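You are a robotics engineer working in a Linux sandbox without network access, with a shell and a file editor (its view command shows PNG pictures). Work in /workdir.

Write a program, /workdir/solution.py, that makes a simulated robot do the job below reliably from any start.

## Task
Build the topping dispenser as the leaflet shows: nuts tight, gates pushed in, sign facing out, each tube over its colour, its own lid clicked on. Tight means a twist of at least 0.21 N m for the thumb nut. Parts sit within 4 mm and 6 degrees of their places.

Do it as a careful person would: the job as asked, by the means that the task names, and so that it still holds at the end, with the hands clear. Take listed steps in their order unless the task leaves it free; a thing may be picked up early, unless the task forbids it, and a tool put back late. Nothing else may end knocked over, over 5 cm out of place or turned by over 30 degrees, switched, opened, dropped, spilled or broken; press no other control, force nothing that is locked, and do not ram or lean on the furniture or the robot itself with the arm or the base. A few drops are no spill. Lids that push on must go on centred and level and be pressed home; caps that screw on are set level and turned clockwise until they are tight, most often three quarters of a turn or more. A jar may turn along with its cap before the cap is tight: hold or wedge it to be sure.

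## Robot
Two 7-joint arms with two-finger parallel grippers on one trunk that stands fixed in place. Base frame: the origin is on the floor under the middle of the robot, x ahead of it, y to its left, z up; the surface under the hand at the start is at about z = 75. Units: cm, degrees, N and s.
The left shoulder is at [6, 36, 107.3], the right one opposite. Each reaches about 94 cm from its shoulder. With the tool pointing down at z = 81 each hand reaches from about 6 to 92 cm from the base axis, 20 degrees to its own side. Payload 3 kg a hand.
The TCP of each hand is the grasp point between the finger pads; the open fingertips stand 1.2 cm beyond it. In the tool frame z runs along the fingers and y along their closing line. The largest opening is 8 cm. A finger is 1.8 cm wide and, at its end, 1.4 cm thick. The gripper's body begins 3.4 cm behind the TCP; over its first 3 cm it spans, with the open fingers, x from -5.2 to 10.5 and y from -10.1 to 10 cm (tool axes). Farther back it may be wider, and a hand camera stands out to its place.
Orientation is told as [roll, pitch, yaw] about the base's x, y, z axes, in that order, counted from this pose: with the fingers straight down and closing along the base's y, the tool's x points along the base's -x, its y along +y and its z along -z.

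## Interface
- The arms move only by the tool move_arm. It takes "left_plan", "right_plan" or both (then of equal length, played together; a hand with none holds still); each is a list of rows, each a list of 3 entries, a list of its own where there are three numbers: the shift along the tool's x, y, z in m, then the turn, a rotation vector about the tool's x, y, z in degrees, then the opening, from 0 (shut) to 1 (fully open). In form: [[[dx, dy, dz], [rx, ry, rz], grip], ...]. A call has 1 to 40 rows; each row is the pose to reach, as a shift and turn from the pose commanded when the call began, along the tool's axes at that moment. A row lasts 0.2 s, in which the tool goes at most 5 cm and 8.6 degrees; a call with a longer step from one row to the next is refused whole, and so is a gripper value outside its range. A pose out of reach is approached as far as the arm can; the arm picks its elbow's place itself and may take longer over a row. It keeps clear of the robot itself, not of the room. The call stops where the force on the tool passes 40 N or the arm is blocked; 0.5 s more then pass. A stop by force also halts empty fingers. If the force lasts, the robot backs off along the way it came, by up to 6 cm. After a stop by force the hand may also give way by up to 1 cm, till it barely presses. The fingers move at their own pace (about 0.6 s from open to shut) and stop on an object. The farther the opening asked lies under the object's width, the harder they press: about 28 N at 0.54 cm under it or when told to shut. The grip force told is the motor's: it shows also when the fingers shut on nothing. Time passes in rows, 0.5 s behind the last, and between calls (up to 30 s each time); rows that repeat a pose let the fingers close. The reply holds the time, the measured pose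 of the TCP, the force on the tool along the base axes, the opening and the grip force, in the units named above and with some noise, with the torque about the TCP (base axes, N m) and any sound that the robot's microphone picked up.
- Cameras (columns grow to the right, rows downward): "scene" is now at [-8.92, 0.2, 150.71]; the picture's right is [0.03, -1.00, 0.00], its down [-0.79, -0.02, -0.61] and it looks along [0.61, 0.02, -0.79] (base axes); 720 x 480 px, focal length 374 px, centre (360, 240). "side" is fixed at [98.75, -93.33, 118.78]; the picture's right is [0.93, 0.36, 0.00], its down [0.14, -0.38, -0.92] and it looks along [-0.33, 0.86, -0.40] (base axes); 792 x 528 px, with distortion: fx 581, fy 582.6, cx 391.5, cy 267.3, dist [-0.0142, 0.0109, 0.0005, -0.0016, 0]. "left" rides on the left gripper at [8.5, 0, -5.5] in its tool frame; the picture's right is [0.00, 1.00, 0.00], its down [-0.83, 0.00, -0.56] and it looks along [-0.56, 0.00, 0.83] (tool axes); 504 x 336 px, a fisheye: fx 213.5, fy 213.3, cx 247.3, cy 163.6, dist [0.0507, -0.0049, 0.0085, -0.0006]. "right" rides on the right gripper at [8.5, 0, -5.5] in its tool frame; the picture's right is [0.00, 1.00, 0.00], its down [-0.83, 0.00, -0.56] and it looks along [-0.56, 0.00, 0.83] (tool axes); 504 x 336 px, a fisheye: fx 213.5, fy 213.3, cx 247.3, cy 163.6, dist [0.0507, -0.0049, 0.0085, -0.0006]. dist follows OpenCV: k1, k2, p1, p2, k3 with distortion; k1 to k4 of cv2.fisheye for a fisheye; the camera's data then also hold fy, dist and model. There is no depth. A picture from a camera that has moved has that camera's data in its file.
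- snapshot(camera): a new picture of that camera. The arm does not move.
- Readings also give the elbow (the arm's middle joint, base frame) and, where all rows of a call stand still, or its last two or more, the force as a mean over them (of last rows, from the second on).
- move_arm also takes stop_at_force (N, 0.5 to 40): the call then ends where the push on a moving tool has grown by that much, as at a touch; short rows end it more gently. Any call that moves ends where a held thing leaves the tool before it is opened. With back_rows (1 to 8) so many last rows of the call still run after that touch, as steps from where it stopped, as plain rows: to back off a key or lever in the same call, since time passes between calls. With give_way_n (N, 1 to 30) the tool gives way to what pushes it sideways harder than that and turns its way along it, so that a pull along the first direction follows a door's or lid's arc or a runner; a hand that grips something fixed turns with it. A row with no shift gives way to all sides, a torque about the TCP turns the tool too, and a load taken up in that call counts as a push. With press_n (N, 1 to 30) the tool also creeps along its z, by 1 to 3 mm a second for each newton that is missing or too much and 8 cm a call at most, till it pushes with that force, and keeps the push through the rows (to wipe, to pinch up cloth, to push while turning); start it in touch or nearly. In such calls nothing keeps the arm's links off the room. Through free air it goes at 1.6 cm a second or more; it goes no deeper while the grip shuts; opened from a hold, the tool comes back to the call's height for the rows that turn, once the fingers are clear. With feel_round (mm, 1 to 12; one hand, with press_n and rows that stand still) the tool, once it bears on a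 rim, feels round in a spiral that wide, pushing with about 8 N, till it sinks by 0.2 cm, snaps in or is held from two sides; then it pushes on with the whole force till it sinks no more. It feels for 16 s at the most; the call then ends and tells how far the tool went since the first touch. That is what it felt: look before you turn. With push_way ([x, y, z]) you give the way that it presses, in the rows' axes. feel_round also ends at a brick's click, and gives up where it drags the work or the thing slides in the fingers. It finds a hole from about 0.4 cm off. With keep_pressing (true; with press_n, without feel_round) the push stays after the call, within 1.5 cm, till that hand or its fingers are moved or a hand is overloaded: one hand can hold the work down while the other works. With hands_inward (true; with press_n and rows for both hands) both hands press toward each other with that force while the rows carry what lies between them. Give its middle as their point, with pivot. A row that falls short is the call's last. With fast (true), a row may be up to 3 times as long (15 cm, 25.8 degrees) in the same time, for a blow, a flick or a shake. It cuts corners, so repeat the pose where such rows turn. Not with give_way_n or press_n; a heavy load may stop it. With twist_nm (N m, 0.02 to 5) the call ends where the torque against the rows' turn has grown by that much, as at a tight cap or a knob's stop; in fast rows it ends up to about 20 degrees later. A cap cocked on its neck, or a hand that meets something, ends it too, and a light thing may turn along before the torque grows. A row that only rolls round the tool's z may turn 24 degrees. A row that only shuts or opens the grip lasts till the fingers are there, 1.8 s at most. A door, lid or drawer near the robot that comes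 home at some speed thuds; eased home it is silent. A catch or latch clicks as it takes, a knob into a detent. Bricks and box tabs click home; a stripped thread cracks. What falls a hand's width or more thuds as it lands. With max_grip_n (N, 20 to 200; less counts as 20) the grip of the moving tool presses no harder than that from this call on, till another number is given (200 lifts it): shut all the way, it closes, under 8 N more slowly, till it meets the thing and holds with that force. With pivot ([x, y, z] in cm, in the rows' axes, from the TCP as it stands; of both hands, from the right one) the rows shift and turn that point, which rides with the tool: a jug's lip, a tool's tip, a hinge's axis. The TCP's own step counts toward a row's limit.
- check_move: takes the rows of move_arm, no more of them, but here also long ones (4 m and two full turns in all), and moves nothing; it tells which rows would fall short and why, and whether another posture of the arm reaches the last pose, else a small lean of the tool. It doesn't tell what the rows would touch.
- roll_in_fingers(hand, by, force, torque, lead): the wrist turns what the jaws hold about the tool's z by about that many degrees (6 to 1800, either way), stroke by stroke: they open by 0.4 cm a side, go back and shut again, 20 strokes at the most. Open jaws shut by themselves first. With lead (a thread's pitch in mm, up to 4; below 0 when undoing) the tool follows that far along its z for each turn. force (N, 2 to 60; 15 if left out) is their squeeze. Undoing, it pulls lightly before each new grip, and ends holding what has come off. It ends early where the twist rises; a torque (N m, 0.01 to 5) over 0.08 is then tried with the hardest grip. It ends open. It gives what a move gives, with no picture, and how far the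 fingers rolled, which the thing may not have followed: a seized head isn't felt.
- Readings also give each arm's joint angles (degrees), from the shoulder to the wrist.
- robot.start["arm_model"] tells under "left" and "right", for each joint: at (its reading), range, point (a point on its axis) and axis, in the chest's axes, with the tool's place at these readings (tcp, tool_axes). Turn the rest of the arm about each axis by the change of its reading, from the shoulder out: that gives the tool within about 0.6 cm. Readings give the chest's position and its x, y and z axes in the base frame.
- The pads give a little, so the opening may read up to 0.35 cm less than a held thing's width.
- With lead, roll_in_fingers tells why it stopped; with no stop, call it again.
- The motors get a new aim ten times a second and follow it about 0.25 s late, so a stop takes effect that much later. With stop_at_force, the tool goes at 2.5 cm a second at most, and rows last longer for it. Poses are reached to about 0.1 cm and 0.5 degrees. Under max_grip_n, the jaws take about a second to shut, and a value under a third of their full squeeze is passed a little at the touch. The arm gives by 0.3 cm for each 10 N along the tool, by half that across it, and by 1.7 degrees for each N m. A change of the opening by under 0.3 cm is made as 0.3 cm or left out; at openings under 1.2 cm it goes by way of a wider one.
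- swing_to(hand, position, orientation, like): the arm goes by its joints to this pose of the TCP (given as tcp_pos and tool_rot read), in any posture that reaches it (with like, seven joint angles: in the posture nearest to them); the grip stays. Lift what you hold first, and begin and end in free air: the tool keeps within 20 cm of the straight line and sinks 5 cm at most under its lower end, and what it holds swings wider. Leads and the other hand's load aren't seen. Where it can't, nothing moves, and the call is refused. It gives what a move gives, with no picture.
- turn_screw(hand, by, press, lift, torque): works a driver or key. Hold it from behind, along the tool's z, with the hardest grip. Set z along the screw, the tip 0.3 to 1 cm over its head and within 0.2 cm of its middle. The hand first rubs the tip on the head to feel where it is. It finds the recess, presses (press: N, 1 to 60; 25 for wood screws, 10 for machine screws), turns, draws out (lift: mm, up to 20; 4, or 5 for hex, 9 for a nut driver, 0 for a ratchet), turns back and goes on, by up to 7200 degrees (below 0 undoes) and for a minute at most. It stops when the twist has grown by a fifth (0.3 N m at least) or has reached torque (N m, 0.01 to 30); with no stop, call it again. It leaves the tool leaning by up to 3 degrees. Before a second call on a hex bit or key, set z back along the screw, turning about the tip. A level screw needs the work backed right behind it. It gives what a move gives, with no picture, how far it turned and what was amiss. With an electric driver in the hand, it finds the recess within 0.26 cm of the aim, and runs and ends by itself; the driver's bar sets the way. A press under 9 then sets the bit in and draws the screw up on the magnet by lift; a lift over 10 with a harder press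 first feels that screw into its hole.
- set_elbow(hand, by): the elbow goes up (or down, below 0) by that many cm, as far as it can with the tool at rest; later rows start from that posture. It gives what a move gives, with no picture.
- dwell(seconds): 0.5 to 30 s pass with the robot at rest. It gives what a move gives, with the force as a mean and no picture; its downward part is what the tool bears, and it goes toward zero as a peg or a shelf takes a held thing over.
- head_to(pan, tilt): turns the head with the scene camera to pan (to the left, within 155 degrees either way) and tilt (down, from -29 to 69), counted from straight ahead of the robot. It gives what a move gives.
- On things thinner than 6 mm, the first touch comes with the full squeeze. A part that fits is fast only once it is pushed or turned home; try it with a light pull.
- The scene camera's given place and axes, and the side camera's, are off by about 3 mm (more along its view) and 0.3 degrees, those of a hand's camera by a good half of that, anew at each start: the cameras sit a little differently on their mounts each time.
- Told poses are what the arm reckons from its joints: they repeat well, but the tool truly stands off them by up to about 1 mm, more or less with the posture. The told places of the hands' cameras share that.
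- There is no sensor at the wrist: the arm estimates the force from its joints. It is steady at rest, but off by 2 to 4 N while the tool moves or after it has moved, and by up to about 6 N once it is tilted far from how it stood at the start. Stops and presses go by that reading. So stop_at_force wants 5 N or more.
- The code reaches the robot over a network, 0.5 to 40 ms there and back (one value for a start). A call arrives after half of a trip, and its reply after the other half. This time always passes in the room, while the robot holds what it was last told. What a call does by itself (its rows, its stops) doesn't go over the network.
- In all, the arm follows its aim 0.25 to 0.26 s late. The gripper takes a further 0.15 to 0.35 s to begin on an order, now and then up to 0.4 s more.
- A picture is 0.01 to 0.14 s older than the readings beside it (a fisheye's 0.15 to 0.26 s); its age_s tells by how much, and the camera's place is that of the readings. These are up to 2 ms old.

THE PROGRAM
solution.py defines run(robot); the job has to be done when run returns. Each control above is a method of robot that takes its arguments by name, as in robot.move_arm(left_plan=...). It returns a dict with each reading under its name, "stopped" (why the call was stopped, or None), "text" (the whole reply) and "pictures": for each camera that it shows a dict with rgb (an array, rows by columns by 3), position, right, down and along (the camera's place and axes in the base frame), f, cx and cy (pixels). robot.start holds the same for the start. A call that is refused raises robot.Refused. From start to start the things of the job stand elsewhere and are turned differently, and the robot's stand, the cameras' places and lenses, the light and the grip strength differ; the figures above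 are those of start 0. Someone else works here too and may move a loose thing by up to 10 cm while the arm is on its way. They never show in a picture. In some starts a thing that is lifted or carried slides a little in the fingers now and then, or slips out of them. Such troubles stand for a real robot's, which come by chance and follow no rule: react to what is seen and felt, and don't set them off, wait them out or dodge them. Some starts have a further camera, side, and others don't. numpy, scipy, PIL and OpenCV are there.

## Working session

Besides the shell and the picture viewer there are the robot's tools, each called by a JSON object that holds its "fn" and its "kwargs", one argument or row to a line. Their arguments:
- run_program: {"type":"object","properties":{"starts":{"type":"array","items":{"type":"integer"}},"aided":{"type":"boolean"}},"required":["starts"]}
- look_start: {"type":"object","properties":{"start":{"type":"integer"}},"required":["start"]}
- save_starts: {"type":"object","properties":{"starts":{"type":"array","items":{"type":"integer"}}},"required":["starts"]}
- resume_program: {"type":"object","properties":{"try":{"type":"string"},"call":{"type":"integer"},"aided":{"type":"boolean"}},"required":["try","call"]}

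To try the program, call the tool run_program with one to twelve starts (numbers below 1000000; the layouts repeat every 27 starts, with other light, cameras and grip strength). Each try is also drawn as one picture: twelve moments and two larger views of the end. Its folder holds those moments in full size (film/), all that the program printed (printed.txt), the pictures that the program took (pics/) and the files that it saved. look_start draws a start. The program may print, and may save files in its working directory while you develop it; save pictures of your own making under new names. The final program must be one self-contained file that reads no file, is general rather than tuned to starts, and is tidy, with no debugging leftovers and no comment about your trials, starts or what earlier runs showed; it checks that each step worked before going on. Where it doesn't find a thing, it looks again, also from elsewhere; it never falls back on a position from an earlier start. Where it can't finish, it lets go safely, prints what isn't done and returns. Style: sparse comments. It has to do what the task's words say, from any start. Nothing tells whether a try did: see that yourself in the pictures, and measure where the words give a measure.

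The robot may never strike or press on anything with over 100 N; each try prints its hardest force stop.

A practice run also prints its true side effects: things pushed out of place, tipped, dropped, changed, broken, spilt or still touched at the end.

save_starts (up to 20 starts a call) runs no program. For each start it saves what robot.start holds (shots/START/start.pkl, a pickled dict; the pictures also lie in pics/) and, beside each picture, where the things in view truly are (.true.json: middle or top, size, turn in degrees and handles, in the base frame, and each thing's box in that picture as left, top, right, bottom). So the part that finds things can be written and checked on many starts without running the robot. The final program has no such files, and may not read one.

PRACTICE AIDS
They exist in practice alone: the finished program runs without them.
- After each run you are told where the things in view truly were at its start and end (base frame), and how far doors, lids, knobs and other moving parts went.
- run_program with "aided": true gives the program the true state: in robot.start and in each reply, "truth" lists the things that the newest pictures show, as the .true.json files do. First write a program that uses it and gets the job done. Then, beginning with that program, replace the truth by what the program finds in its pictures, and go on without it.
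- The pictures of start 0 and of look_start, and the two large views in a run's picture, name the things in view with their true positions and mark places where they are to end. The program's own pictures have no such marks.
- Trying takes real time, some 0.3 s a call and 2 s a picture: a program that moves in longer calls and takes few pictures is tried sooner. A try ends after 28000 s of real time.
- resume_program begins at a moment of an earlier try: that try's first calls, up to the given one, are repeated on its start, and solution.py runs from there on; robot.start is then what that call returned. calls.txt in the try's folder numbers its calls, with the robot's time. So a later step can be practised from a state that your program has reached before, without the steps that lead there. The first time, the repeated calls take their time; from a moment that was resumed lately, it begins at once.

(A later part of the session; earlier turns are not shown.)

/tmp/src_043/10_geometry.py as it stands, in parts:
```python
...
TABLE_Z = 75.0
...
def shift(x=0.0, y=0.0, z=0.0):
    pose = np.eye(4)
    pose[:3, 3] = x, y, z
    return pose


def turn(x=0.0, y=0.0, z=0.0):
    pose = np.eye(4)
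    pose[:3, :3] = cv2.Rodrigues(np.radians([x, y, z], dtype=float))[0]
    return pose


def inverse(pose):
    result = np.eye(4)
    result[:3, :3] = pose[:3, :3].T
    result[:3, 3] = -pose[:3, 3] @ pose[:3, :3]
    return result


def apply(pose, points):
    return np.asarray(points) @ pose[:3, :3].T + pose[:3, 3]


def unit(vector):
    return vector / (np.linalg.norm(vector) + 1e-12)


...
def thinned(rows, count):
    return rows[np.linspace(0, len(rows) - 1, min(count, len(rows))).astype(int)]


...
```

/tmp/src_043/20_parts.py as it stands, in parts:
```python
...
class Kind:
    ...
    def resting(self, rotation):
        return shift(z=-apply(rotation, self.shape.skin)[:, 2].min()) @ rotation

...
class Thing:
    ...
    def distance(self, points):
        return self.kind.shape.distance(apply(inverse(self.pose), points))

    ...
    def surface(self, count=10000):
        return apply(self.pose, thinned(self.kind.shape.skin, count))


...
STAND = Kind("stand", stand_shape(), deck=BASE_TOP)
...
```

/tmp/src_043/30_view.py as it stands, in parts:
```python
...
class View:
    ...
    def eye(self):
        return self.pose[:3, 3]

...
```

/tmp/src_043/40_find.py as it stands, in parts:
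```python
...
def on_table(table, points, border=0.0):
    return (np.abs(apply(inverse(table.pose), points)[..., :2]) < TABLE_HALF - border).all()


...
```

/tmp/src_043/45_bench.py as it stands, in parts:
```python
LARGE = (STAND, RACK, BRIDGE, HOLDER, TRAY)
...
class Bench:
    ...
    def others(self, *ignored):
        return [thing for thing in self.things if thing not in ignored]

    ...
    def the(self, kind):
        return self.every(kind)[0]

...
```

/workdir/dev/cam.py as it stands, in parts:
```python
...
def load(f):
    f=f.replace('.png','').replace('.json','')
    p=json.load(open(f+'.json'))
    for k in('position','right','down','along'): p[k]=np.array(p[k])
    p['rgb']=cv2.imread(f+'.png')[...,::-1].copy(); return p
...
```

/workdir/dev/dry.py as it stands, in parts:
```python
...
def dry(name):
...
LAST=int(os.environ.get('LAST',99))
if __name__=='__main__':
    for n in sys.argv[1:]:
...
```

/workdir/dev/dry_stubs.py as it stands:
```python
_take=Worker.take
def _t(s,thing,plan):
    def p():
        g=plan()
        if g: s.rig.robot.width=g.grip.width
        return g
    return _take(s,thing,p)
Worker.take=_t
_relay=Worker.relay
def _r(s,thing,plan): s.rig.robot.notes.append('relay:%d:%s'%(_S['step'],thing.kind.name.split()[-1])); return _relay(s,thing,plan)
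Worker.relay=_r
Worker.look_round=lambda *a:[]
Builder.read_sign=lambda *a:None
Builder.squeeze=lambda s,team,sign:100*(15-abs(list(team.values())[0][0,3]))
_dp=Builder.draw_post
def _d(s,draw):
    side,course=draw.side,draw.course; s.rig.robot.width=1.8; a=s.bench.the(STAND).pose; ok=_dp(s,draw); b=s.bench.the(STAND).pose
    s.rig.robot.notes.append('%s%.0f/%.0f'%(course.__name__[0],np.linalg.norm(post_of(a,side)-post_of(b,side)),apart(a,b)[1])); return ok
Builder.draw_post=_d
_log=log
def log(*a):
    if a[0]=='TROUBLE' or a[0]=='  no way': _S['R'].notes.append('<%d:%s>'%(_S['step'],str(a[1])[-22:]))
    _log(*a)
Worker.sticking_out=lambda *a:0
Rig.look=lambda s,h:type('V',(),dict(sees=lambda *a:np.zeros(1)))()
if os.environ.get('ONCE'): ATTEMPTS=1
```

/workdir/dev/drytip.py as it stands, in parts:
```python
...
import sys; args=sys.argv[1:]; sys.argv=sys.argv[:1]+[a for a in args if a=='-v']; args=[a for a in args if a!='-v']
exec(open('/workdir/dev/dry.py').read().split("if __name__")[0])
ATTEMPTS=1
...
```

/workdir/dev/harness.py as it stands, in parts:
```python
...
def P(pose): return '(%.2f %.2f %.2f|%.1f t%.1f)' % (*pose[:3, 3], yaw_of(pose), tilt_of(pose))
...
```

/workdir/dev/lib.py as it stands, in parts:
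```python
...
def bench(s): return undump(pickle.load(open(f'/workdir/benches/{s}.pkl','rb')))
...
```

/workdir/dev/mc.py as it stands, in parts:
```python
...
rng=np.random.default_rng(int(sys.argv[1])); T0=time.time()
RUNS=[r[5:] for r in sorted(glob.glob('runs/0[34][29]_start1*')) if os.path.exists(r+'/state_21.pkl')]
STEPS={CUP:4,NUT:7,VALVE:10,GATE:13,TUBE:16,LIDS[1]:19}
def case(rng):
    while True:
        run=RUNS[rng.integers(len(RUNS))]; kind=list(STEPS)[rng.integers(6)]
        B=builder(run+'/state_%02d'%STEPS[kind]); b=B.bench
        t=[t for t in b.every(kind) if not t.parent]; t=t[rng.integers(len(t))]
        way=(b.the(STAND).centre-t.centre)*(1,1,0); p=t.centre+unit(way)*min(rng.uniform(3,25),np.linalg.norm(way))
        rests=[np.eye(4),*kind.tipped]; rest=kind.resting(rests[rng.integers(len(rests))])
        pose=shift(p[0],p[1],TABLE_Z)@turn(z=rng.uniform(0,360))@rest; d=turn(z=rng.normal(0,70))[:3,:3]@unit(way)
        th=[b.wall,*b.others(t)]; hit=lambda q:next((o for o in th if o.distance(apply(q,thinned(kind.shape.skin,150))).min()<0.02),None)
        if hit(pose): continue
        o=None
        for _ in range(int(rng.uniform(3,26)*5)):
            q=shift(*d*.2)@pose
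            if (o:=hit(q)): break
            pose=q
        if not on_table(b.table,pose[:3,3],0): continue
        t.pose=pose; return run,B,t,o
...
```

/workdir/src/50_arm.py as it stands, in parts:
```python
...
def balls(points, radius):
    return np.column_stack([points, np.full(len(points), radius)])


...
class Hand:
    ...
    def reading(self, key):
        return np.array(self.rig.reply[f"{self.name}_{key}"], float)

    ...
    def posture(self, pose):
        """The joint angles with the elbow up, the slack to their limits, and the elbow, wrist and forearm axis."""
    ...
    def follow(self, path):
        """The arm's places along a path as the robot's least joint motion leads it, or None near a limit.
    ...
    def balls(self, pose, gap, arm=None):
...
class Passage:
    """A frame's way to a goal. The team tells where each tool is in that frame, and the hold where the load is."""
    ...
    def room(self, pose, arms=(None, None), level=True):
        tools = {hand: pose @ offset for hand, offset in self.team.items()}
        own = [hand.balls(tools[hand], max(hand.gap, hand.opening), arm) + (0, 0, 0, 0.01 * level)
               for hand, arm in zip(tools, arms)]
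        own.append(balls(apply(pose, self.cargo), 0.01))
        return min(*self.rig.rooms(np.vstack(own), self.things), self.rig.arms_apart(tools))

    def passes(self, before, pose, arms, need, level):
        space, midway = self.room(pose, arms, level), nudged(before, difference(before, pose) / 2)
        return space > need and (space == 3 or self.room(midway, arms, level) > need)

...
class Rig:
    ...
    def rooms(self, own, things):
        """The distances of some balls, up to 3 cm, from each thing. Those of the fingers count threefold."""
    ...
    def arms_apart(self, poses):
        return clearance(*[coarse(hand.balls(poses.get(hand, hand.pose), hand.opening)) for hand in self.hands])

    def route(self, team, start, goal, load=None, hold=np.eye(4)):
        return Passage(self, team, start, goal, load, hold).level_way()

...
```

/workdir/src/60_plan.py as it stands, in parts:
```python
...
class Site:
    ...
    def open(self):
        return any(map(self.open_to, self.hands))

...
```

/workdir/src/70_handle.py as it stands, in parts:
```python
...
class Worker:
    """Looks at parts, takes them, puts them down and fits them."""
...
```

{"fn": "run_program", "kwargs": {
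  "starts": [0,2,5,12,21,7]
}}

```text
start 0: the program ran to its end; ended at 313 s after 103 calls; force stops 1, the hardest at 40 N; side effects: none; picture: runs/044_start0/film.png
truly, at the start (base frame, cm): dispenser stand middle [70.8, -0.1, 80.9], turned -179.0 degrees; crumb tray middle [82.9, -37.0, 75.8], turned -98.0 degrees; dispenser bridge middle [50.0, -1.6, 75.8], turned 90.0 degrees; topping sign middle [59.5, -32.0, 76.9], turned 109.0 degrees; topping cup middle [27.1, -27.8, 76.6], turned -10.0 degrees; valve body middle [66.1, 27.7, 77.3], turned 3.0 degrees; slide gate middle [71.6, 31.1, 76.3], turned 95.0 degrees; chocolate chip tube middle [49.9, 46.7, 79.6], turned 102.0 degrees; topping cup middle [53.8, -49.3, 76.6], turned 108.0 degrees; valve body middle [77.1, 47.5, 77.7], turned -47.0 degrees; slide gate middle [78.1, 13.4, 76.3], turned -102.0 degrees; sprinkle tube middle [66.5, 16.2, 79.6], turned -163.0 degrees; topping cup middle [83.2, -15.0, 76.6], turned -126.0 degrees; valve body middle [86.4, 25.7, 77.7], turned 61.0 degrees; slide gate middle [80.7, 34.5, 76.3], turned -59.0 degrees; pistachio tube middle [40.8, 36.6, 79.6], turned -9.0 degrees
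truly, at the end (base frame, cm): dispenser stand middle [70.8, -0.1, 80.9], turned -179.0 degrees; crumb tray middle [82.9, -37.0, 75.8], turned -98.0 degrees; dispenser bridge middle [50.0, -1.6, 75.8], turned 90.0 degrees; topping sign middle [59.5, -32.0, 76.9], turned 109.0 degrees; topping cup middle [31.8, -18.2, 76.6], turned 5.0 degrees; valve body middle [67.1, 27.2, 77.4], turned 3.0 degrees; slide gate middle [71.6, 31.1, 76.3], turned 95.0 degrees; chocolate chip tube middle [49.9, 46.7, 79.6], turned 102.0 degrees; topping cup middle [53.8, -49.3, 76.6], turned 108.0 degrees; valve body middle [77.1, 47.5, 77.7], turned -47.0 degrees; slide gate middle [83.4, 11.4, 76.3], turned -102.0 degrees; sprinkle tube middle [66.5, 16.2, 79.6], turned -163.0 degrees; topping cup middle [83.2, -15.0, 76.6], turned -126.0 degrees; valve body middle [86.4, 25.7, 77.7], turned 61.0 degrees; slide gate middle [80.7, 34.5, 76.3], turned -59.0 degrees; pistachio tube middle [40.8, 36.6, 79.6], turned -9.0 degrees

start 2: the program ran to its end; ended at 278 s after 92 calls; force stops 0; side effects: none; picture: runs/044_start2/film.png
truly, at the start (base frame, cm): dispenser stand middle [69.0, -0.2, 80.9], turned 87.0 degrees; crumb tray middle [91.9, -23.6, 75.8], turned 122.0 degrees; dispenser bridge middle [57.5, 2.9, 75.8], turned 90.0 degrees; topping sign middle [74.3, -29.6, 76.9], turned 62.0 degrees; topping cup middle [58.5, -41.5, 76.6], turned -127.0 degrees; valve body middle [75.5, 23.3, 77.4], turned -170.0 degrees; slide gate middle [80.5, 26.9, 76.3], turned -102.0 degrees; chocolate chip tube middle [43.3, 51.5, 79.6], turned -75.0 degrees; topping cup middle [81.9, 6.3, 76.6], turned -176.0 degrees; valve body middle [46.3, 43.5,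 77.7], turned 92.0 degrees; slide gate middle [86.4, 50.5, 76.3], turned -169.0 degrees; sprinkle tube middle [89.8, 35.0, 79.6], turned -22.0 degrees; topping cup middle [43.3, -32.5, 76.6], turned 101.0 degrees; valve body middle [74.6, 35.5, 77.7], turned -105.0 degrees; slide gate middle [84.1, 20.2, 76.3], turned -64.0 degrees; pistachio tube middle [55.9, 54.1, 79.6], turned 82.0 degrees
truly, at the end (base frame, cm): dispenser stand middle [69.0, -0.2, 80.9], turned 87.0 degrees; crumb tray middle [91.9, -23.6, 75.8], turned 122.0 degrees; dispenser bridge middle [57.5, 2.9, 75.8], turned 90.0 degrees; topping sign middle [74.3, -29.6, 76.9], turned 62.0 degrees; topping cup middle [59.6, -35.6, 76.6], turned -128.0 degrees; valve body middle [75.5, 23.3, 77.4], turned -170.0 degrees; slide gate middle [80.5, 26.9, 76.3], turned -102.0 degrees; chocolate chip tube middle [43.3, 51.5, 79.6], turned -75.0 degrees; topping cup middle [81.9, 6.3, 76.6], turned -176.0 degrees; valve body middle [46.3, 43.5, 77.7], turned 92.0 degrees; slide gate middle [86.4, 50.5, 76.3], turned -169.0 degrees; sprinkle tube middle [89.8, 35.0, 79.6], turned -22.0 degrees; topping cup middle [43.3, -32.5, 76.6], turned 101.0 degrees; valve body middle [74.6, 35.5, 77.7], turned -105.0 degrees; slide gate middle [87.1, 14.9, 76.3], turned -64.0 degrees; pistachio tube middle [55.9, 54.1, 79.6], turned 82.0 degrees

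start 5: the program ran to its end; ended at 392 s after 129 calls; force stops 0; side effects: none; picture: runs/044_start5/film.png
truly, at the start (base frame, cm): dispenser stand middle [84.1, -10.3, 80.9], turned -9.0 degrees; crumb tray middle [77.3, -33.6, 75.8], turned -61.0 degrees; dispenser bridge middle [49.3, 3.8, 75.8], turned 87.0 degrees; topping sign middle [61.6, -29.2, 76.9], turned 110.0 degrees; topping cup middle [34.2, -35.7, 76.6], turned 26.0 degrees; valve body middle [70.9, 9.4, 77.7], turned -178.0 degrees; slide gate middle [63.1, 15.9, 76.3], turned -81.0 degrees; chocolate chip tube middle [72.6, 29.6, 79.6], turned 26.0 degrees; topping cup middle [55.8, -43.9, 76.6], turned 150.0 degrees; valve body middle [71.2, 41.8, 77.7], turned 8.0 degrees; slide gate middle [80.7, 32.4, 76.3], turned -6.0 degrees; sprinkle tube middle [50.0, 26.2, 80.3], turned 90.0 degrees; topping cup middle [61.9, 6.7, 76.6], turned -176.0 degrees; valve body middle [40.8, 34.5, 77.7], turned -163.0 degrees; slide gate middle [46.3, 51.6, 76.3], turned 82.0 degrees; pistachio tube middle [62.3, 55.0, 77.5], turned 167.0 degrees
truly, at the end (base frame, cm): dispenser stand middle [84.1, -10.3, 80.9], turned -9.0 degrees; crumb tray middle [77.3, -33.6, 75.8], turned -61.0 degrees; dispenser bridge middle [49.3, 3.8, 75.8], turned 87.0 degrees; topping sign middle [61.6, -29.2, 76.9], turned 110.0 degrees; topping cup middle [35.8, -35.9, 76.6], turned 24.0 degrees; valve body middle [70.9, 9.4, 77.7], turned -178.0 degrees; slide gate middle [63.1, 15.9, 76.3], turned -81.0 degrees; chocolate chip tube middle [72.6, 29.6, 79.6], turned 26.0 degrees; topping cup middle [55.8, -43.9, 76.6], turned 150.0 degrees; valve body middle [71.2, 41.8, 77.7],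 turned 8.0 degrees; slide gate middle [79.7, 26.4, 76.3], turned -6.0 degrees; sprinkle tube middle [50.0, 26.2, 80.3], turned 90.0 degrees; topping cup middle [61.9, 6.7, 76.6], turned -176.0 degrees; valve body middle [40.8, 34.5, 77.7], turned -163.0 degrees; slide gate middle [46.3, 51.6, 76.3], turned 82.0 degrees; pistachio tube middle [64.7, 55.6, 77.5], turned -13.0 degrees

start 12: the program ran to its end; ended at 325 s after 115 calls; force stops 0; side effects: none; picture: runs/044_start12/film.png
truly, at the start (base frame, cm): dispenser stand middle [65.2, 8.4, 80.9], turned 90.0 degrees; crumb tray middle [79.7, -28.6, 75.8], turned -117.0 degrees; dispenser bridge middle [53.2, 10.0, 75.8], turned 89.0 degrees; topping sign middle [56.0, -20.7, 76.9], turned 85.0 degrees; topping cup middle [77.3, -10.1, 76.6], turned 22.0 degrees; valve body middle [50.4, 56.3, 77.4], turned 12.0 degrees; slide gate middle [78.9, 24.0, 76.3], turned 32.0 degrees; chocolate chip tube middle [77.9, 60.4, 79.6], turned -55.0 degrees; topping cup middle [45.9, -27.7, 76.6], turned -70.0 degrees; valve body middle [31.6, 51.0, 77.7], turned -108.0 degrees; slide gate middle [79.3, 48.8, 76.3], turned -89.0 degrees; sprinkle tube middle [36.7, 41.0, 79.6], turned 115.0 degrees; topping cup middle [30.8, -17.5, 76.6], turned 22.0 degrees; valve body middle [76.5, 10.7, 77.7], turned 20.0 degrees; slide gate middle [66.4, 46.5, 76.3], turned 168.0 degrees; pistachio tube middle [50.0, 39.4, 80.3], turned 90.0 degrees
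truly, at the end (base frame, cm): dispenser stand middle [65.2, 8.4, 80.9], turned 90.0 degrees; crumb tray middle [79.7, -28.6, 75.8], turned -117.0 degrees; dispenser bridge middle [53.2, 10.0, 75.8], turned 89.0 degrees; topping sign middle [56.0, -20.7, 76.9], turned 85.0 degrees; topping cup middle [77.1, -7.4, 76.6], turned 26.0 degrees; valve body middle [44.9, 54.2, 77.4], turned 12.0 degrees; slide gate middle [78.9, 24.0, 76.3], turned 32.0 degrees; chocolate chip tube middle [77.9, 60.4, 79.6], turned -55.0 degrees; topping cup middle [45.9, -27.7, 76.6], turned -70.0 degrees; valve body middle [31.6, 51.0, 77.7], turned -108.0 degrees; slide gate middle [79.3, 48.8, 76.3], turned -89.0 degrees; sprinkle tube middle [36.7, 41.0, 79.6], turned 115.0 degrees; topping cup middle [30.8, -17.5, 76.6], turned 22.0 degrees; valve body middle [76.5, 10.7, 77.7], turned 20.0 degrees; slide gate middle [66.4, 46.5, 76.3], turned 168.0 degrees; pistachio tube middle [50.0, 39.4, 80.3], turned 90.0 degrees

start 21: the program ran to its end; ended at 263 s after 92 calls; force stops 0; side effects: none; picture: runs/044_start21/film.png
truly, at the start (base frame, cm): dispenser stand middle [65.2, 8.4, 80.9], turned 90.0 degrees; crumb tray middle [79.8, -25.9, 75.8], turned -83.0 degrees; dispenser bridge middle [50.3, 7.9, 75.8], turned 90.0 degrees; topping sign middle [65.4, -26.6, 76.9], turned 121.0 degrees; topping cup middle [33.6, -19.8, 76.6], turned 138.0 degrees; valve body middle [84.9, 18.1, 77.7], turned 165.0 degrees; slide gate middle [56.4, 15.1, 76.3], turned 179.0 degrees; chocolate chip tube middle [46.6, 59.5, 79.6], turned 159.0 degrees; topping cup middle [52.6, -20.8, 76.6], turned -11.0 degrees; valve body middle [65.0, 58.4, 77.7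], turned 56.0 degrees; slide gate middle [90.7, 30.2, 76.3], turned 176.0 degrees; sprinkle tube middle [37.4, 40.7, 79.6], turned 162.0 degrees; topping cup middle [88.1, 5.8, 76.6], turned -8.0 degrees; valve body middle [70.0, 35.3, 77.4], turned -127.0 degrees; slide gate middle [76.6, 43.0, 76.3], turned -116.0 degrees; pistachio tube middle [37.5, 51.1, 79.6], turned 87.0 degrees
truly, at the end (base frame, cm): dispenser stand middle [65.2, 8.4, 80.9], turned 90.0 degrees; crumb tray middle [79.8, -25.9, 75.8], turned -83.0 degrees; dispenser bridge middle [50.3, 7.9, 75.8], turned 90.0 degrees; topping sign middle [65.4, -26.6, 76.9], turned 121.0 degrees; topping cup middle [33.6, -19.8, 76.6], turned 138.0 degrees; valve body middle [84.9, 18.1, 77.7], turned 165.0 degrees; slide gate middle [56.4, 15.1, 76.3], turned 179.0 degrees; chocolate chip tube middle [46.6, 59.5, 79.6], turned 159.0 degrees; topping cup middle [52.6, -20.8, 76.6], turned -11.0 degrees; valve body middle [65.0, 58.4, 77.7], turned 56.0 degrees; slide gate middle [90.7, 30.2, 76.3], turned 176.0 degrees; sprinkle tube middle [37.4, 40.7, 79.6], turned 162.0 degrees; topping cup middle [85.1, 0.7, 76.6], turned -7.0 degrees; valve body middle [75.6, 37.4, 77.4], turned 162.0 degrees; slide gate middle [76.6, 43.0, 76.3], turned -116.0 degrees; pistachio tube middle [37.5, 51.1, 79.6], turned 87.0 degrees

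start 7: the program ran to its end; ended at 220 s after 78 calls; force stops 0; side effects: none; picture: runs/044_start7/film.png
truly, at the start (base frame, cm): dispenser stand middle [63.2, -21.1, 80.9], turned -88.0 degrees; crumb tray middle [45.5, 2.2, 75.8], turned -118.0 degrees; dispenser bridge middle [75.3, -22.7, 75.8], turned -90.0 degrees; topping sign middle [64.5, 8.5, 76.9], turned -85.0 degrees; topping cup middle [53.0, 20.5, 76.6], turned -110.0 degrees; valve body middle [65.5, -46.0, 78.3], turned -89.0 degrees; slide gate middle [51.8, -75.4, 76.3], turned -88.0 degrees; chocolate chip tube middle [87.8, -58.8, 79.6], turned -13.0 degrees; topping cup middle [74.8, 0.9, 76.6], turned 148.0 degrees; valve body middle [55.6, -48.2, 77.7], turned -25.0 degrees; slide gate middle [51.2, -29.2, 76.3], turned -111.0 degrees; sprinkle tube middle [44.5, -47.9, 79.6], turned 83.0 degrees; topping cup middle [50.1, -16.0, 76.6], turned 103.0 degrees; valve body middle [86.9, -70.6, 77.7], turned 108.0 degrees; slide gate middle [47.1, -59.1, 76.3], turned -142.0 degrees; pistachio tube middle [68.6, -75.4, 79.6], turned -40.0 degrees
truly, at the end (base frame, cm): dispenser stand middle [63.2, -21.1, 80.9], turned -88.0 degrees; crumb tray middle [45.5, 2.2, 75.8], turned -118.0 degrees; dispenser bridge middle [75.3, -22.7, 75.8], turned -90.0 degrees; topping sign middle [64.5, 8.5, 76.9], turned -85.0 degrees; topping cup middle [58.4, 22.4, 76.6], turned -110.0 degrees; valve body middle [65.5, -46.0, 78.3], turned -89.0 degrees; slide gate middle [51.8, -75.4, 76.3], turned -88.0 degrees; chocolate chip tube middle [87.8, -58.8, 79.6], turned -13.0 degrees; topping cup middle [74.8, 0.9, 76.6], turned 148.0 degrees; valve body middle [55.6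, -48.2, 77.7], turned -25.0 degrees; slide gate middle [51.2, -29.2, 76.3], turned -111.0 degrees; sprinkle tube middle [44.5, -47.9, 79.6], turned 83.0 degrees; topping cup middle [50.1, -16.0, 76.6], turned 103.0 degrees; valve body middle [86.9, -70.6, 77.7], turned 108.0 degrees; slide gate middle [48.0, -64.0, 76.3], turned -135.0 degrees; pistachio tube middle [68.6, -75.4, 79.6], turned -40.0 degrees
```

```bash
cd /workdir; grep -E "RESULT|TROUBLE|TIME UP|Trouble" runs/044_*/log.txt | sed 's/runs.044_//; s/.log.txt//' | cut -c1-160; cat /tmp/o1
```

```text
start0:[49 202s] RESULT valve body drag lean 0 along 1.0 aside 0.3 tilt 56 -> 90
start0:[70 334s] RESULT slide gate drag lean 0 along 5.7 aside -0.1 tilt 0 -> 0
start0:[84 381s] RESULT thumb nut drag lean 20 along -0.1 aside -0.0 tilt 0 -> 0
start0:[103 430s] RESULT cup drag lean 45 along 10.7 aside 0.7 tilt 0 -> 0
start12:[49 208s] RESULT valve body drag lean 0 along 5.7 aside -0.1 tilt 56 -> 56
start12:[71 299s] RESULT cup drag lean 10 along 2.7 aside 0.6 tilt 0 -> 0
start12:[95 368s] RESULT green lid push lean 15 along 6.0 aside -0.1 tilt 0 -> 0
start12:[115 421s] RESULT thumb nut push lean 0 along 5.0 aside 0.1 tilt 0 -> 0
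start2:[55 242s] RESULT thumb nut drag lean 0 along 5.7 aside -0.2 tilt 0 -> 0
start2:[76 350s] RESULT slide gate drag lean 15 along 6.0 aside 0.0 tilt 0 -> 0
start2:[92 398s] RESULT cup drag lean 0 along 6.0 aside -0.1 tilt 0 -> 0
start21:[49 191s] RESULT valve body drag lean 0 along 6.0 aside 0.1 tilt 90 -> 90
start21:[64 255s] RESULT cup drag lean 30 along 5.8 aside -0.0 tilt 0 -> 0
start21:[77 305s] RESULT thumb nut push lean 20 along 4.6 aside -0.3 tilt 0 -> 0
start21:[92 365s] RESULT brown lid push lean 0 along 5.6 aside -0.5 tilt 0 -> 0
start5:[56 225s] RESULT tube drag lean 0 along 2.5 aside 1.7 tilt 90 -> 90
start5:[71 276s] RESULT cup drag lean 15 along 1.6 aside -0.2 tilt 0 -> 0
start5:[109 413s] RESULT thumb nut drag lean 10 along 5.7 aside -0.0 tilt 0 -> 0
start5:[129 480s] RESULT slide gate drag lean 10 along 6.1 aside 0.0 tilt 0 -> 0
start7:[49 188s] RESULT thumb nut push lean 10 along 5.8 aside -1.0 tilt 0 -> 0
start7:[64 248s] RESULT cup drag lean 0 along 5.8 aside -0.0 tilt 0 -> 0
start7:[78 342s] RESULT slide gate push lean 38 along 5.0 aside -0.0 tilt 0 -> 0
1088  gate 0 stand 7 r 16 lean20 len4 drag 30s
1119 b nut 179 None 4 l 16 lean20 len8 drag 25s
1137 tube 90 leaflet 7 l 7 lean10 len4 push 39s
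1161 k lid 180 None 3 r 21 lean0 len8 drag 20s
1182 k lid 180 None 6 r 15 lean15 len8 drag 28s
1244 k lid 0 easel 16 r 14 lean30 len4 drag 74s
1273 tube 90 stand 12 l 9 lean20 len4 drag 16s
1311 tube 90 stand 3 r 31 lean15 len8 drag 79s
1345 k lid 90 None 5 l 10 lean0 len4 drag 66s
1457 k lid 90 stand 6 r 12 lean15 len4 drag 73s
1465 k lid 90 None 2 None 72s
```

```bash
cd /workdir && sed -n '/^\[7[0-9] /,$p' runs/044_start0/log.txt | sed 's/[a-z]* joints allow a turn about the tool.s z of: \[[^]]*\]//' | grep -v refit | cut -c1-230; sed -n '/^\[5[6-9] /,/^\[71 /p' runs/044_start5/log.txt | sed 's/[a-z]* joints allow a turn about the tool.s z of: \[[^]]*\]//' | grep -v refit | cut -c1-230
```

```text
[70 334s]   searched slide gate [83.41 11.31 76.27] [('(83.40 11.31 75.00|-102.3 t0.0)', 0.47), ('(83.38 11.38 75.00|-101.8 t0.0)', 0.54)]
[70 334s] RESULT slide gate drag lean 0 along 5.7 aside -0.1 tilt 0 -> 0
[70 340s]  nudge thumb nut (65.36 50.39 75.00|0.0 t0.0) left (63.84 49.89 78.51|135.0 t160.0) [-4.6  -3.86  0.  ] True 12.10
[73 351s]     move_arm {'max_grip_n': 200} left [63.88, 49.94, 84.79] F [0.5, -1.2, -0.5] T [0.26, 0.21, -0.1] gap 0.00 
[74 353s]     move_arm {'stop_at_force': 8} left [63.85, 49.97, 79.11] F [0.4, -0.3, 0.7] T [0.15, 0.08, 0.02] gap 0.00 
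[75 355s]     move_arm {'stop_at_force': 6} left [63.84, 49.97, 78.18] F [-0.1, -0.9, 1.3] T [0.44, 0.13, -0.11] gap 0.00  | stopped in row 13 (left hand): the force on the tool changed by as much as was asked; the commanded pose 
[76 356s]     move_arm {'stop_at_force': 22} left [63.83, 49.89, 78.2] F [0.6, -0.8, 2.0] T [0.45, 0.12, -0.05] gap 0.00  | stops so far: 1, the hardest at 40 N | stopped in row 4 (left hand): the force on the tool passed its limi
[77 357s]     move_arm {'stop_at_force': 25} left [63.88, 49.92, 80.4] F [0.2, -0.3, 0.3] T [0.03, 0.13, -0.19] gap 0.00  | stops so far: 1, the hardest at 40 N
[79 366s]     move_arm {'max_grip_n': 200} left [45.85, 45.71, 95.04] F [2.5, 0.5, -0.4] T [0.02, 0.25, -0.12] gap 8.01  | stops so far: 1, the hardest at 40 N
[84 381s]   searched thumb nut [65.38 50.43 75.89] [('(65.38 50.43 75.00|0.0 t0.0)', 1.0), ('(65.43 50.50 75.00|0.0 t0.0)', 0.66)]
[84 381s] RESULT thumb nut drag lean 20 along -0.1 aside -0.0 tilt 0 -> 0
[84 393s]  nudge cup (27.06 -27.79 75.00|0.0 t0.0) right (29.15 -27.11 79.93|120.0 t135.0) [3.  5.2 0. ] True 19.16
[86 400s]     swing_to {'hand': 'left', 'position': [46.0, 42.45, 112.0], 'orientation': [0, 0, 0], 'like': [-9.17, -27.11, 0.0, 138.25, -0.0, 68.86, -9.17]} left [46.02, 42.37, 112.04] F [-0.3, -1.8, -2.1] T [0.27, 0.02, -0.03] g
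[89 404s]     move_arm {'max_grip_n': 200} right [29.16, -27.1, 86.15] F [1.0, 0.8, -0.6] T [-0.05, 0.05, 0.39] gap 0.00  | stops so far: 1, the hardest at 40 N
[90 406s]     move_arm {'stop_at_force': 8} right [29.16, -27.11, 80.56] F [1.2, -1.0, -0.5] T [0.12, 0.31, 0.52] gap 0.00  | stops so far: 1, the hardest at 40 N
[91 408s]     move_arm {'stop_at_force': 6} right [29.13, -27.06, 79.09] F [1.6, -0.1, -0.5] T [0.11, 0.19, 0.45] gap 0.00  | stops so far: 1, the hardest at 40 N
[92 410s]     move_arm {'stop_at_force': 22} right [32.17, -21.82, 79.01] F [0.0, -0.8, 3.3] T [-0.21, -0.09, 0.3] gap 0.00  | stops so far: 1, the hardest at 40 N
[93 411s]     move_arm {'stop_at_force': 25} right [32.09, -21.78, 81.18] F [0.6, -0.9, -0.2] T [0.08, 0.09, 0.22] gap 0.00  | stops so far: 1, the hardest at 40 N
[95 414s]     set_elbow {'hand': 'right', 'by': 15} right [29.96, -22.43, 107.95] F [0.1, 0.8, -1.6] T [-0.25, -0.07, 0.12] gap 0.00 right hand out of reach, approached as far as the arm can: row 1 | stops so far: 1, the hardest a
[95 414s]    elbow [-2.68  5.69 -0.39] [ 16.6 -54.2  11.3 161.3   9.6  72.4  -9.1]
[96 415s]     move_arm {'max_grip_n': 200} right [29.95, -22.44, 107.95] F [0.4, 0.9, -1.1] T [-0.18, 0.01, 0.03] gap 7.97  | stops so far: 1, the hardest at 40 N
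[99 418s]     set_elbow {'hand': 'right', 'by': 15} right [30.06, -22.51, 108.03] F [0.5, 1.5, -1.7] T [-0.21, 0.09, 0.15] gap 7.97 right hand out of reach, approached as far as the arm can: row 1 | stops so far: 1, the hardest at
[99 418s]    elbow [-1.98  3.99 -0.21] [ 20.  -53.4   8.1 161.    6.9  72.3  63.1]
[102 423s]     set_elbow {'hand': 'right', 'by': 15} right [29.95, -22.39, 108.07] F [0.2, -0.8, -0.8] T [0.04, -0.19, 0.09] gap 7.97 right hand out of reach, approached as far as the arm can: row 1 | stops so far: 1, the hardest 
[102 423s]    elbow [ 2.81 -4.26 -0.24] [ 40.2 -53.7  -9.3 161.1  -7.9  72.3 -62.4]
[103 430s]   searched cup [ 30.02 -22.46  76.58] [('(30.02 -22.46 75.00|0.0 t0.0)', 1.0), ('(31.82 -18.20 75.00|0.0 t0.0)', 0.6)]
[103 430s] RESULT cup drag lean 45 along 10.7 aside 0.7 tilt 0 -> 0
[103 430s] end; cpu 112.57
[56 225s]   searched tube [64.66 55.57 77.45] [('(63.58 51.15 77.45|166.3 t90.0)', 0.52), ('(63.59 51.15 77.45|166.6 t90.0)', 0.51)]
[56 225s] RESULT tube drag lean 0 along 2.5 aside 1.7 tilt 90 -> 90
[56 234s]  nudge cup (34.29 -35.72 75.00|0.0 t0.0) right (35.41 -34.36 79.84|180.0 t165.0) [6. 0. 0.] True 7.75
[60 245s]     move_arm {'max_grip_n': 200} right [35.42, -34.35, 86.15] F [-0.7, 0.4, 3.4] T [0.03, -0.03, -0.04] gap 0.00 
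[61 246s]     move_arm {'stop_at_force': 8} right [35.41, -34.39, 80.48] F [-1.4, 0.2, 1.7] T [-0.09, -0.09, -0.05] gap 0.00 
[62 248s]     move_arm {'stop_at_force': 6} right [35.36, -34.34, 79.6] F [-0.5, 1.1, 1.5] T [-0.1, 0.11, -0.1] gap 0.00  | stopped in row 12 (right hand): the force on the tool changed by as much as was asked; the commanded pose 
[63 251s]     move_arm {'stop_at_force': 22} right [41.37, -34.33, 79.45] F [-1.6, -0.1, 0.6] T [-0.02, 0.0, -0.11] gap 0.00 
[64 251s]     move_arm {'stop_at_force': 25} right [41.28, -34.33, 81.72] F [-3.3, -0.8, -0.3] T [-0.08, -0.24, -0.17] gap 0.00 
[66 253s]     move_arm {'max_grip_n': 200} right [40.2, -35.74, 95.06] F [-1.0, 0.3, 0.6] T [-0.05, 0.16, -0.21] gap 8.00 
```

```bash
cd /workdir && cat > dev/mc3.py <<'E'
# mc3.py FIRST_SEED SECONDS | mc3.py -v SEED: dry-runs the step of a part that has fallen somewhere
import sys,os; os.environ['NOSAVE']='1'
exec(open('/workdir/dev/dry.py').read().split("if __name__")[0])
RUNS=[r[14:] for r in sorted(glob.glob('/workdir/runs/0[34][29]_start1*')) if os.path.exists(r+'/state_21.pkl')]
Worker.find_again=lambda *a:None
_n=Worker.nudge
def _nn(s,t,st): s.rig.robot.width=0; s.rig.robot.notes.append('nudge'); h=dict(s.rig.robot.hits); _n(s,t,st); s.rig.robot.hits={k:v for k,v in s.rig.robot.hits.items() if k in h or k[1]!=t.kind.name}
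Worker.nudge=_nn
def case(rng):
    while True:
        run=RUNS[rng.integers(len(RUNS))]; k=int(rng.integers(2,21))
        B=builder(run+'/state_%02d'%k); b=B.bench; nxt=pickle.load(open('/workdir/runs/%s/state_%02d.pkl'%(run,k+1),'rb'))
        T=[b.table,b.wall]+b.things; t=[T[i] for i in nxt['fitted'].values() if not T[i].parent][0]; kind=t.kind
        way=(b.the(STAND).centre-t.centre)*(1,1,0); p=t.centre+unit(way)*min(rng.uniform(3,25),np.linalg.norm(way))
        rests=[np.eye(4),*kind.tipped]; rest=kind.resting(rests[rng.integers(len(rests))])
        pose=shift(p[0],p[1],TABLE_Z)@turn(z=rng.uniform(0,360))@rest; d=turn(z=rng.normal(0,70))[:3,:3]@unit(way)
        th=[b.wall,*b.others(t)]; hit=lambda q:next((o for o in th if o.distance(apply(q,thinned(kind.shape.skin,150))).min()<0.02 or (kind in LARGE and Thing(kind,q).distance(o.surface(200)).min()<.02)),None)
        if hit(pose): continue
        o=None
        for _ in range(int(rng.uniform(0,26)**2/26*5)):
            q=shift(*d*.2)@pose
            if (o:=hit(q)): break
            pose=q
        if not on_table(b.table,pose[:3,3],0): continue
        t.pose=pose; return run,k,B,t,o
ATTEMPTS=3; _b=builder; _i=Worker.install
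def one(seed):
    global builder,LAST
    builder=_b; run,k,B,t,o=case(np.random.default_rng(seed)); LAST=k
    print(seed,t.kind.name,P(t.pose),o and o.kind.name,np.round(apply(inverse(B.bench.the(STAND).pose),t.centre)[:2]),end=' ')
    builder=lambda n:B; Worker.install=lambda s,things,seat:_i(s,[t],seat)
    try: dry(run+'/state_%02d'%k)
    except Exception: print('CRASH',traceback.format_exc()[-400:].replace('\n','|'),flush=True)
    return B,t
if __name__=='__main__':
    T0=time.time()
    if sys.argv[1] in('-v','-q'): [one(int(s)) for s in sys.argv[2:]]
    else:
        for seed in itertools.count(int(sys.argv[1])):
            if time.time()-T0>float(sys.argv[2]): break
            one(seed)
E
(NOSAVE=1 python dev/dry.py 26 > /tmp/d1 2>&1 &); timeout 400 python dev/mc3.py 1 200 2>&1 | cut -c1-250; cat /tmp/d1 | cut -c1-400
```

```text
1 valve body (54.46 15.65 75.00|-18.5 t0.0) stand [15.  7.] 039_start133/state_11 ok calls 31 rows 203 15s relay:11:tube 
2 bridge (72.27 -18.81 75.00|-66.9 t0.0) easel [-32. -17.] 042_start142/state_06 ok calls 18 rows 121 5s  
3 cup (58.95 -16.25 75.00|-150.4 t0.0) sign [-23.   0.] 042_start141/state_03 ok calls 17 rows 110 11s  
4 pink lid (48.11 -35.67 76.37|29.1 t180.0) None [-39.  11.] 042_start140/state_19 ok calls 54 rows 409 16s relay:19:lid relay:19:lid 
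5 thumb nut (85.32 8.21 76.43|16.3 t90.0) None [ 11. -22.] 042_start134/state_07 ok calls 58 rows 480 23s relay:7:nut relay:7:nut !7:bridge-1.6
6 slide gate (31.74 -56.24 76.74|17.3 t160.0) None [-53.  34.] 042_start142/state_13 FAIL 13 slide gate: the other hand doesn't bear on the stand [fit <lambda> install push_in __enter__ held_down bear_down] calls 98 rows 756 58s relay:13:gate relay:1
7 thumb nut (74.96 36.90 76.77|-64.4 t180.0) None [36. -9.] 042_start140/state_07 FAIL 7 thumb nut: there is no way to take the thumb nut [fit <lambda> install fetch _t take] calls 192 rows 997 184s relay:7:body relay:7:nut relay:7:nut relay:7:nut re
26 FAIL 8 thumb nut: a move wouldn't be safe for the arm [recover move play] calls 165 rows 1050 111s <8:t hand has no free way> <8:t hand has no free way> <8:t hand has no free way> <8:t hand has no free way> <8:t hand has no free way> <8:'t be safe for the arm> <8:'t be safe for the arm> <8:'t be safe for the arm> <8:'t be safe for the arm> <8:'t be safe for the arm> !7:bridge-1.6
```

```bash
cd /workdir && echo "Worker.bears_down=lambda *a:True" >> dev/dry_stubs.py; (ONCE=1 LAST=8 python dev/dry.py 26 -v > /tmp/d1 2>&1 &); sed -i 's/^ATTEMPTS=3;/ATTEMPTS=int(os.environ.get("TRIES",2));/' dev/mc3.py; TRIES=1 timeout 400 python dev/mc3.py -v 7 2>&1 | grep -E "take|TROUBLE|FAIL" | cut -c1-250; sleep 20; grep -v -E "HIT|elbow" /tmp/d1 | tail -32 | cut -c1-200
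```

```text
    return self.take(thing, direct)
  File "/workdir/src/70_handle.py", line 184, in take
    raise Trouble(f"there is no way to take the {thing.kind.name}")
Trouble: there is no way to take the thumb nut
 take valve body (71.16 41.73 75.00|8.0 t0.0) left Grip(centre=(0, 0, 3.7), width=4.8, yaws=(90,), cost=-3, play=1.6, pitches=(-180, 180), rough=False, slant=(0, 0, 0)) lean 15 -0.18
 take thumb nut (74.96 36.90 76.77|-64.4 t180.0) left Grip(centre=(-0.3, 0, 0.1), width=2.95, yaws=(0,), cost=1, play=1.6, pitches=(-150, -38), rough=True, slant=(0, 0, 0)) lean 30 6.81
 take thumb nut (73.43 38.99 76.77|30.0 t180.0) left Grip(centre=(-0.3, 0, 0.1), width=2.95, yaws=(0,), cost=1, play=1.6, pitches=(-150, -38), rough=True, slant=(0, 0, 0)) lean 30 6.33
 take thumb nut (73.43 38.99 76.77|30.0 t180.0) left Grip(centre=(-0.3, 0, 0.1), width=2.95, yaws=(0,), cost=1, play=1.6, pitches=(-150, -38), rough=True, slant=(0, 0, 0)) lean 30 6.33
 take thumb nut (73.43 38.99 76.77|30.0 t180.0) left Grip(centre=(-0.3, 0, 0.1), width=2.95, yaws=(0,), cost=1, play=1.6, pitches=(-150, -38), rough=True, slant=(0, 0, 0)) lean 30 6.33
TROUBLE there is no way to take the thumb nut
042_start140/state_07 FAIL 7 thumb nut: there is no way to take the thumb nut [fit <lambda> install fetch _t take] calls 70 rows 395 66s relay:7:body relay:7:nut relay:7:nut relay:7:nut relay:7:nut <7: to take the thumb nut> 
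  carry [0, 0, 3, 4, 4, 4, 4, 4, 5, 8, 9, 8, 8] [3, 5, 8, 10, 10, 10, 10, 10, 10, 10, 10, 10, 10, 10, 8]
  short -0.30
  seated [0. 0. 0. 0. 0. 0.] 1.00
STEP 5 cup
 take cup (49.04 4.43 75.00|0.0 t0.0) left Grip(centre=(0, 0, 3.25), width=4.9, yaws=(0,), cost=0.3, play=1.6, pitches=(-180, 180), rough=False, slant=(0, 0, 0)) lean 15 2.80
  gripped 4.90 0.1 [0. 0. 0.] [ 0.  0.  0. -0. -0.  0.]
  carry [2, 4, 5, 8, 8, 8, 8] [2, 3, 4, 6, 7, 8, 8]
  short -0.30
  seated [0. 0. 0. 0. 0. 0.] 1.00
STEP 6 bridge
 take bridge (84.07 -7.94 75.00|99.1 t0.0) right Grip(centre=(0, 0, 2.7), width=5.54, yaws=(90, 270), cost=2.7, play=0.66, pitches=(-180, 180), rough=False, slant=(0, 0, 0)) lean 15 4.94
  gripped 5.54 0.1 [0. 0. 0.] [ 0. -0.  0. -0.  0.  0.]
  carry [0, 0, 2, 3, 4, 7, 11, 14, 14, 15, 17] [0, 2, 4, 6, 9, 11, 13, 15, 17, 17]
  short -0.30
  seated [0. 0. 0. 0. 0. 0.] 1.00
STEP 7 thumb nut
 take thumb nut (68.23 38.17 75.00|0.0 t0.0) left Grip(centre=(0, 0, 1.95), width=2.95, yaws=(0,), cost=0.3, play=1.6, pitches=(-180, 180), rough=False, slant=(0, 0, 0)) lean 0 1.92
  gripped 2.95 0.1 [0. 0. 0.] [ 0.  0.  0.  0.  0. -0.]
  carry [0, 2, 4, 4, 5, 8, 9, 12, 13, 14, 14, 14, 14, 14, 14, 14, 14, 14, 14, 15, 17] [2, 4, 6, 7, 7, 8, 9, 10, 10, 11, 12, 13, 13, 14, 15, 16, 16, 17, 17]
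  short -0.30
  seated [0.   0.   0.55 0.   0.   0.  ] 1.00
  rolled [  -3.74   25.42   23.64  116.24  -15.14   41.23 -169.9 ]
  touched -2.30
STEP 8 thumb nut
 take thumb nut (69.92 50.84 75.00|0.0 t0.0) left Grip(centre=(0, 0, 1.95), width=2.95, yaws=(0,), cost=0.3, play=1.6, pitches=(-180, 180), rough=False, slant=(0, 0, 0)) lean 10 1.72
  gripped 2.95 0.1 [0. 0. 0.] [ 0.  0.  0.  0.  0. -0.]
  carry [0, 0, 0, 0, 0, 0, 0, 0, 2, 2, 4, 4, 4, 4, 4, 8, 9, 9, 9, 11, 12, 14, 14, 14, 15, 17] [0, 1, 2, 2, 3, 4, 5, 6, 7, 7, 8, 9, 10, 11, 11, 12, 13, 14, 15, 16, 16, 17, 17]
  short -0.30
  seated [0.   0.   0.55 0.   0.   0.  ] 1.00
  rolled [ 47.08  29.73 -25.72 110.07  18.01  44.14  78.37]
TROUBLE the left hand has no free way
26 FAIL 8 thumb nut: the left hand has no free way [fit tighten touch come_over make_ready park travel] calls 139 rows 953 83s <8:t hand has no free way> !7:bridge-1.6
```

```bash
cd /workdir && sed -n '/^class Kind/,/^class Thing/p' src/20_parts.py; cat > /tmp/a.py <<'E'
import sys; sys.argv=['x']
exec(open('/workdir/dev/dry.py').read().split("if __name__")[0])
LAST=8; ATTEMPTS=1
B=dry('dry/26_08'); rig=B.rig; h=rig.hands[0]
print(P(h.pose),h.reading('joint angles'),h.posture(h.pose)[:2],P(rig.hands[1].pose),P(h.rest),h.model['range'].tolist())
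exec(open('/tmp/free.py').read())
rig.route(h.alone,h.pose,h.rest)
E
cat > /tmp/free.py <<'E'
def free(self, up, across, down):
    path = [self.start] + up + across + down
    top='%.0f'%max(p[2,3] for p in path)
    if min(map(self.slack, path)) <= self.least_slack:
        p=min(path,key=self.slack); print('  slack',top,P(p),np.array(list(self.team)[0].posture(p)[0]).round()); return False
    arms = [hand.follow([pose @ offset for pose in path]) for hand, offset in self.team.items()]
    if not all(arms):
        print('  joints',top,[a is not None for a in arms]); return False
    states = list(zip(path, zip(*arms)))
    aloft = min(self.room(*states[k]) for k in (len(up), -len(down) - 1))
    needs = ([(min(0.2, self.room(*states[0], False) - 0.3), False)] * len(up)
             + [(np.clip(aloft - 0.3, 0.2, 1.2), True)] * len(across)
             + [(np.clip(self.room(*states[-1], False) - 0.3, 0, 0.2), False)] * len(down))
    for k,(before, state, need) in enumerate(zip(path, states[1:], needs)):
        if not self.passes(before, *state, *need):
            pp,ar=state
            tools = {hand: pp @ offset for hand, offset in self.team.items()}
            res=[]
            for nm,own in [(h.name,h.balls(tools[h],8,a)) for h,a in zip(tools,ar)]+[('cargo',balls(apply(pp,self.cargo),.01))]:
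                r=self.rig.rooms(own,self.things); res.append('%s %s %.2f'%(nm,self.things[r.argmin()].kind.name,r.min()))
            print('  room',top,k,len(up),len(across),len(down),P(pp),'%.1f'%need[0],res,'arms %.1f'%self.rig.arms_apart(tools))
            return False
    print('  ok',top); return True
Passage.free=free
E
cp /tmp/free.py dev/free.py; NOSAVE=1 python /tmp/a.py 2>&1 | cut -c1-170 | awk 'NR<3 || NR%4==3 || NR%8==0' | head -40
```

```text
class Kind:
    name: str
    shape: Shape
    period: int = 360  # of its symmetry about z, 0 if it is round
    grips: tuple = ()
    tipped: tuple = ()  # other ways to lie than upright
    rights_itself: tuple = ()  # tilts from which it drops to a less tipped way to lie
    leads: tuple = ((0, 0, 0),)  # the points that enter its seat first
    twins: tuple = ()  # turns after which it looks nearly the same
    deck: float = None  # the height at which a fallen part may lie on it

    @cached_property
    def symmetries(self):
        return [turn(z=yaw) for yaw in range(0, 360, self.period or 15)]

    @cached_property
    def propped(self):
        """Evenly spread ways to lean on something."""
        step, most = (8, 40) if self.shape.radius > 6 else (30 if self.period else 12, 180)
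        return [self.resting(turn(x=tilt) @ turn(z=spin)) for tilt in spread(0, most, step)[1:]
                for spin in np.arange(0, self.period or 1, step / max(np.sin(np.radians(tilt)), 0.01))]

    def resting(self, rotation):
        return shift(z=-apply(rotation, self.shape.skin)[:, 2].min()) @ rotation

    def tilted(self, pose, tilt):
        """A pose on the table like the given one, but with another tilt."""
        return raised(self.resting(pose @ turn(*tilt_axis(pose) * (tilt - tilt_of(pose)))), TABLE_Z)

    def less_tipped(self, pose):
        """The poses in which a part that is turned back from this one may be let go, the most upright first."""
        ups = np.array([(way @ symmetry)[2, :3] for way in self.tipped for symmetry in self.symmetries])
        tilts = [tilt for tilt in map(round, map(tilt_of, self.tipped))
                 if tilt < tilt_of(pose) - 20 and (ups @ self.tilted(pose, tilt)[2, :3]).max() > 0.98]
        tilts += [tilt for tilt in self.rights_itself if tilt < tilt_of(pose) - 50]
        return [self.tilted(pose, tilt) for tilt in sorted({0, *tilts})]

    def settled(self, pose):
        return self.tilted(pose, max(tilt for tilt in (0, *map(tilt_of, self.tipped)) if tilt < tilt_of(pose) + 5))


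@dataclass(eq=False)
class Thing:
dry/26_08 FAIL 8 thumb nut: the left hand has no free way [fit tighten touch come_over make_ready park travel] calls 24 rows 168 13s <8:t hand has no free way> 
(63.58 11.70 108.25|-112.9 t180.0) [ 50.78  14.81 -30.93  99.82   8.18  67.6   84.67] ([np.float64(22.871710947218887), np.float64(12.834710635898047), 0, np.float64(99.5
  room 112 9 1 10 1 (47.76 39.06 111.62|-173.3 t180.0) 0.2 ['left wall -1.55', 'cargo wall 3.00'] arms 45.6
  room 112 9 1 10 1 (47.76 39.06 111.62|-173.3 t180.0) 0.2 ['left wall -1.55', 'cargo wall 3.00'] arms 45.6
  slack 112 (60.50 17.02 108.91|-61.6 t180.0) [  19.    4.    0.  110.   -0.   66. -222.]
  room 112 9 1 10 1 (47.76 39.06 111.62|-173.3 t180.0) 0.2 ['left wall -1.55', 'cargo wall 3.00'] arms 45.6
  room 118 11 4 10 3 (49.52 36.02 117.50|-166.6 t180.0) 0.2 ['left wall -0.40', 'cargo wall 3.00'] arms 46.0
  slack 118 (60.50 17.02 117.50|-61.6 t180.0) [  19.    3.    0.  100.   -0.   78. -222.]
  room 112 12 1 13 1 (47.88 39.14 111.71|-174.8 t180.0) 0.2 ['left wall -1.02', 'cargo wall 3.00'] arms 45.6
  room 112 12 1 13 1 (47.88 39.14 111.71|-174.8 t180.0) 0.2 ['left wall -1.02', 'cargo wall 3.00'] arms 45.6
  slack 112 (61.60 15.75 108.91|-61.6 t180.0) [  20.    7.    0.  107.   -0.   66. -222.]
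  room 112 12 1 13 1 (47.88 39.14 111.88|-174.8 t180.0) 0.2 ['left wall -1.13', 'cargo wall 3.00'] arms 45.6
  room 112 14 1 16 1 (48.10 39.62 112.00|-180.0 t180.0) 0.2 ['left wall -0.35', 'cargo wall 3.00'] arms 45.6
  slack 112 (63.33 13.51 108.81|-68.9 t180.0) [ 21.  11.   0. 101.  -0.  68. 132.]
  room 112 14 1 16 1 (48.10 39.62 112.00|-180.0 t180.0) 0.2 ['left wall -0.35', 'cargo wall 3.00'] arms 45.6
  room 112 14 1 16 1 (48.10 39.62 112.00|-180.0 t180.0) 0.2 ['left wall -0.35', 'cargo wall 3.00'] arms 45.6
  slack 112 (63.33 13.51 108.81|-68.9 t180.0) [ 21.  11.   0. 101.  -0.  68. 132.]
  room 118 16 4 16 3 (49.05 38.50 117.50|-180.0 t180.0) 0.2 ['left wall -0.34', 'cargo wall 3.00'] arms 45.7
  room 112 11 1 13 1 (49.09 36.97 111.42|-169.7 t180.0) 0.2 ['left wall -0.14', 'cargo wall 3.00'] arms 45.9
  slack 112 (60.92 16.54 108.91|-61.6 t180.0) [  19.    5.    0.  109.   -0.   66. -222.]
  room 112 11 1 13 1 (49.09 36.97 111.42|-169.7 t180.0) 0.2 ['left wall -0.14', 'cargo wall 3.00'] arms 45.9
  room 112 11 1 13 1 (49.09 36.97 111.77|-169.7 t180.0) 0.2 ['left wall -0.25', 'cargo wall 3.00'] arms 45.9
  slack 112 (60.92 16.54 110.76|-61.6 t180.0) [  19.    5.    0.  107.   -0.   69. -222.]
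```

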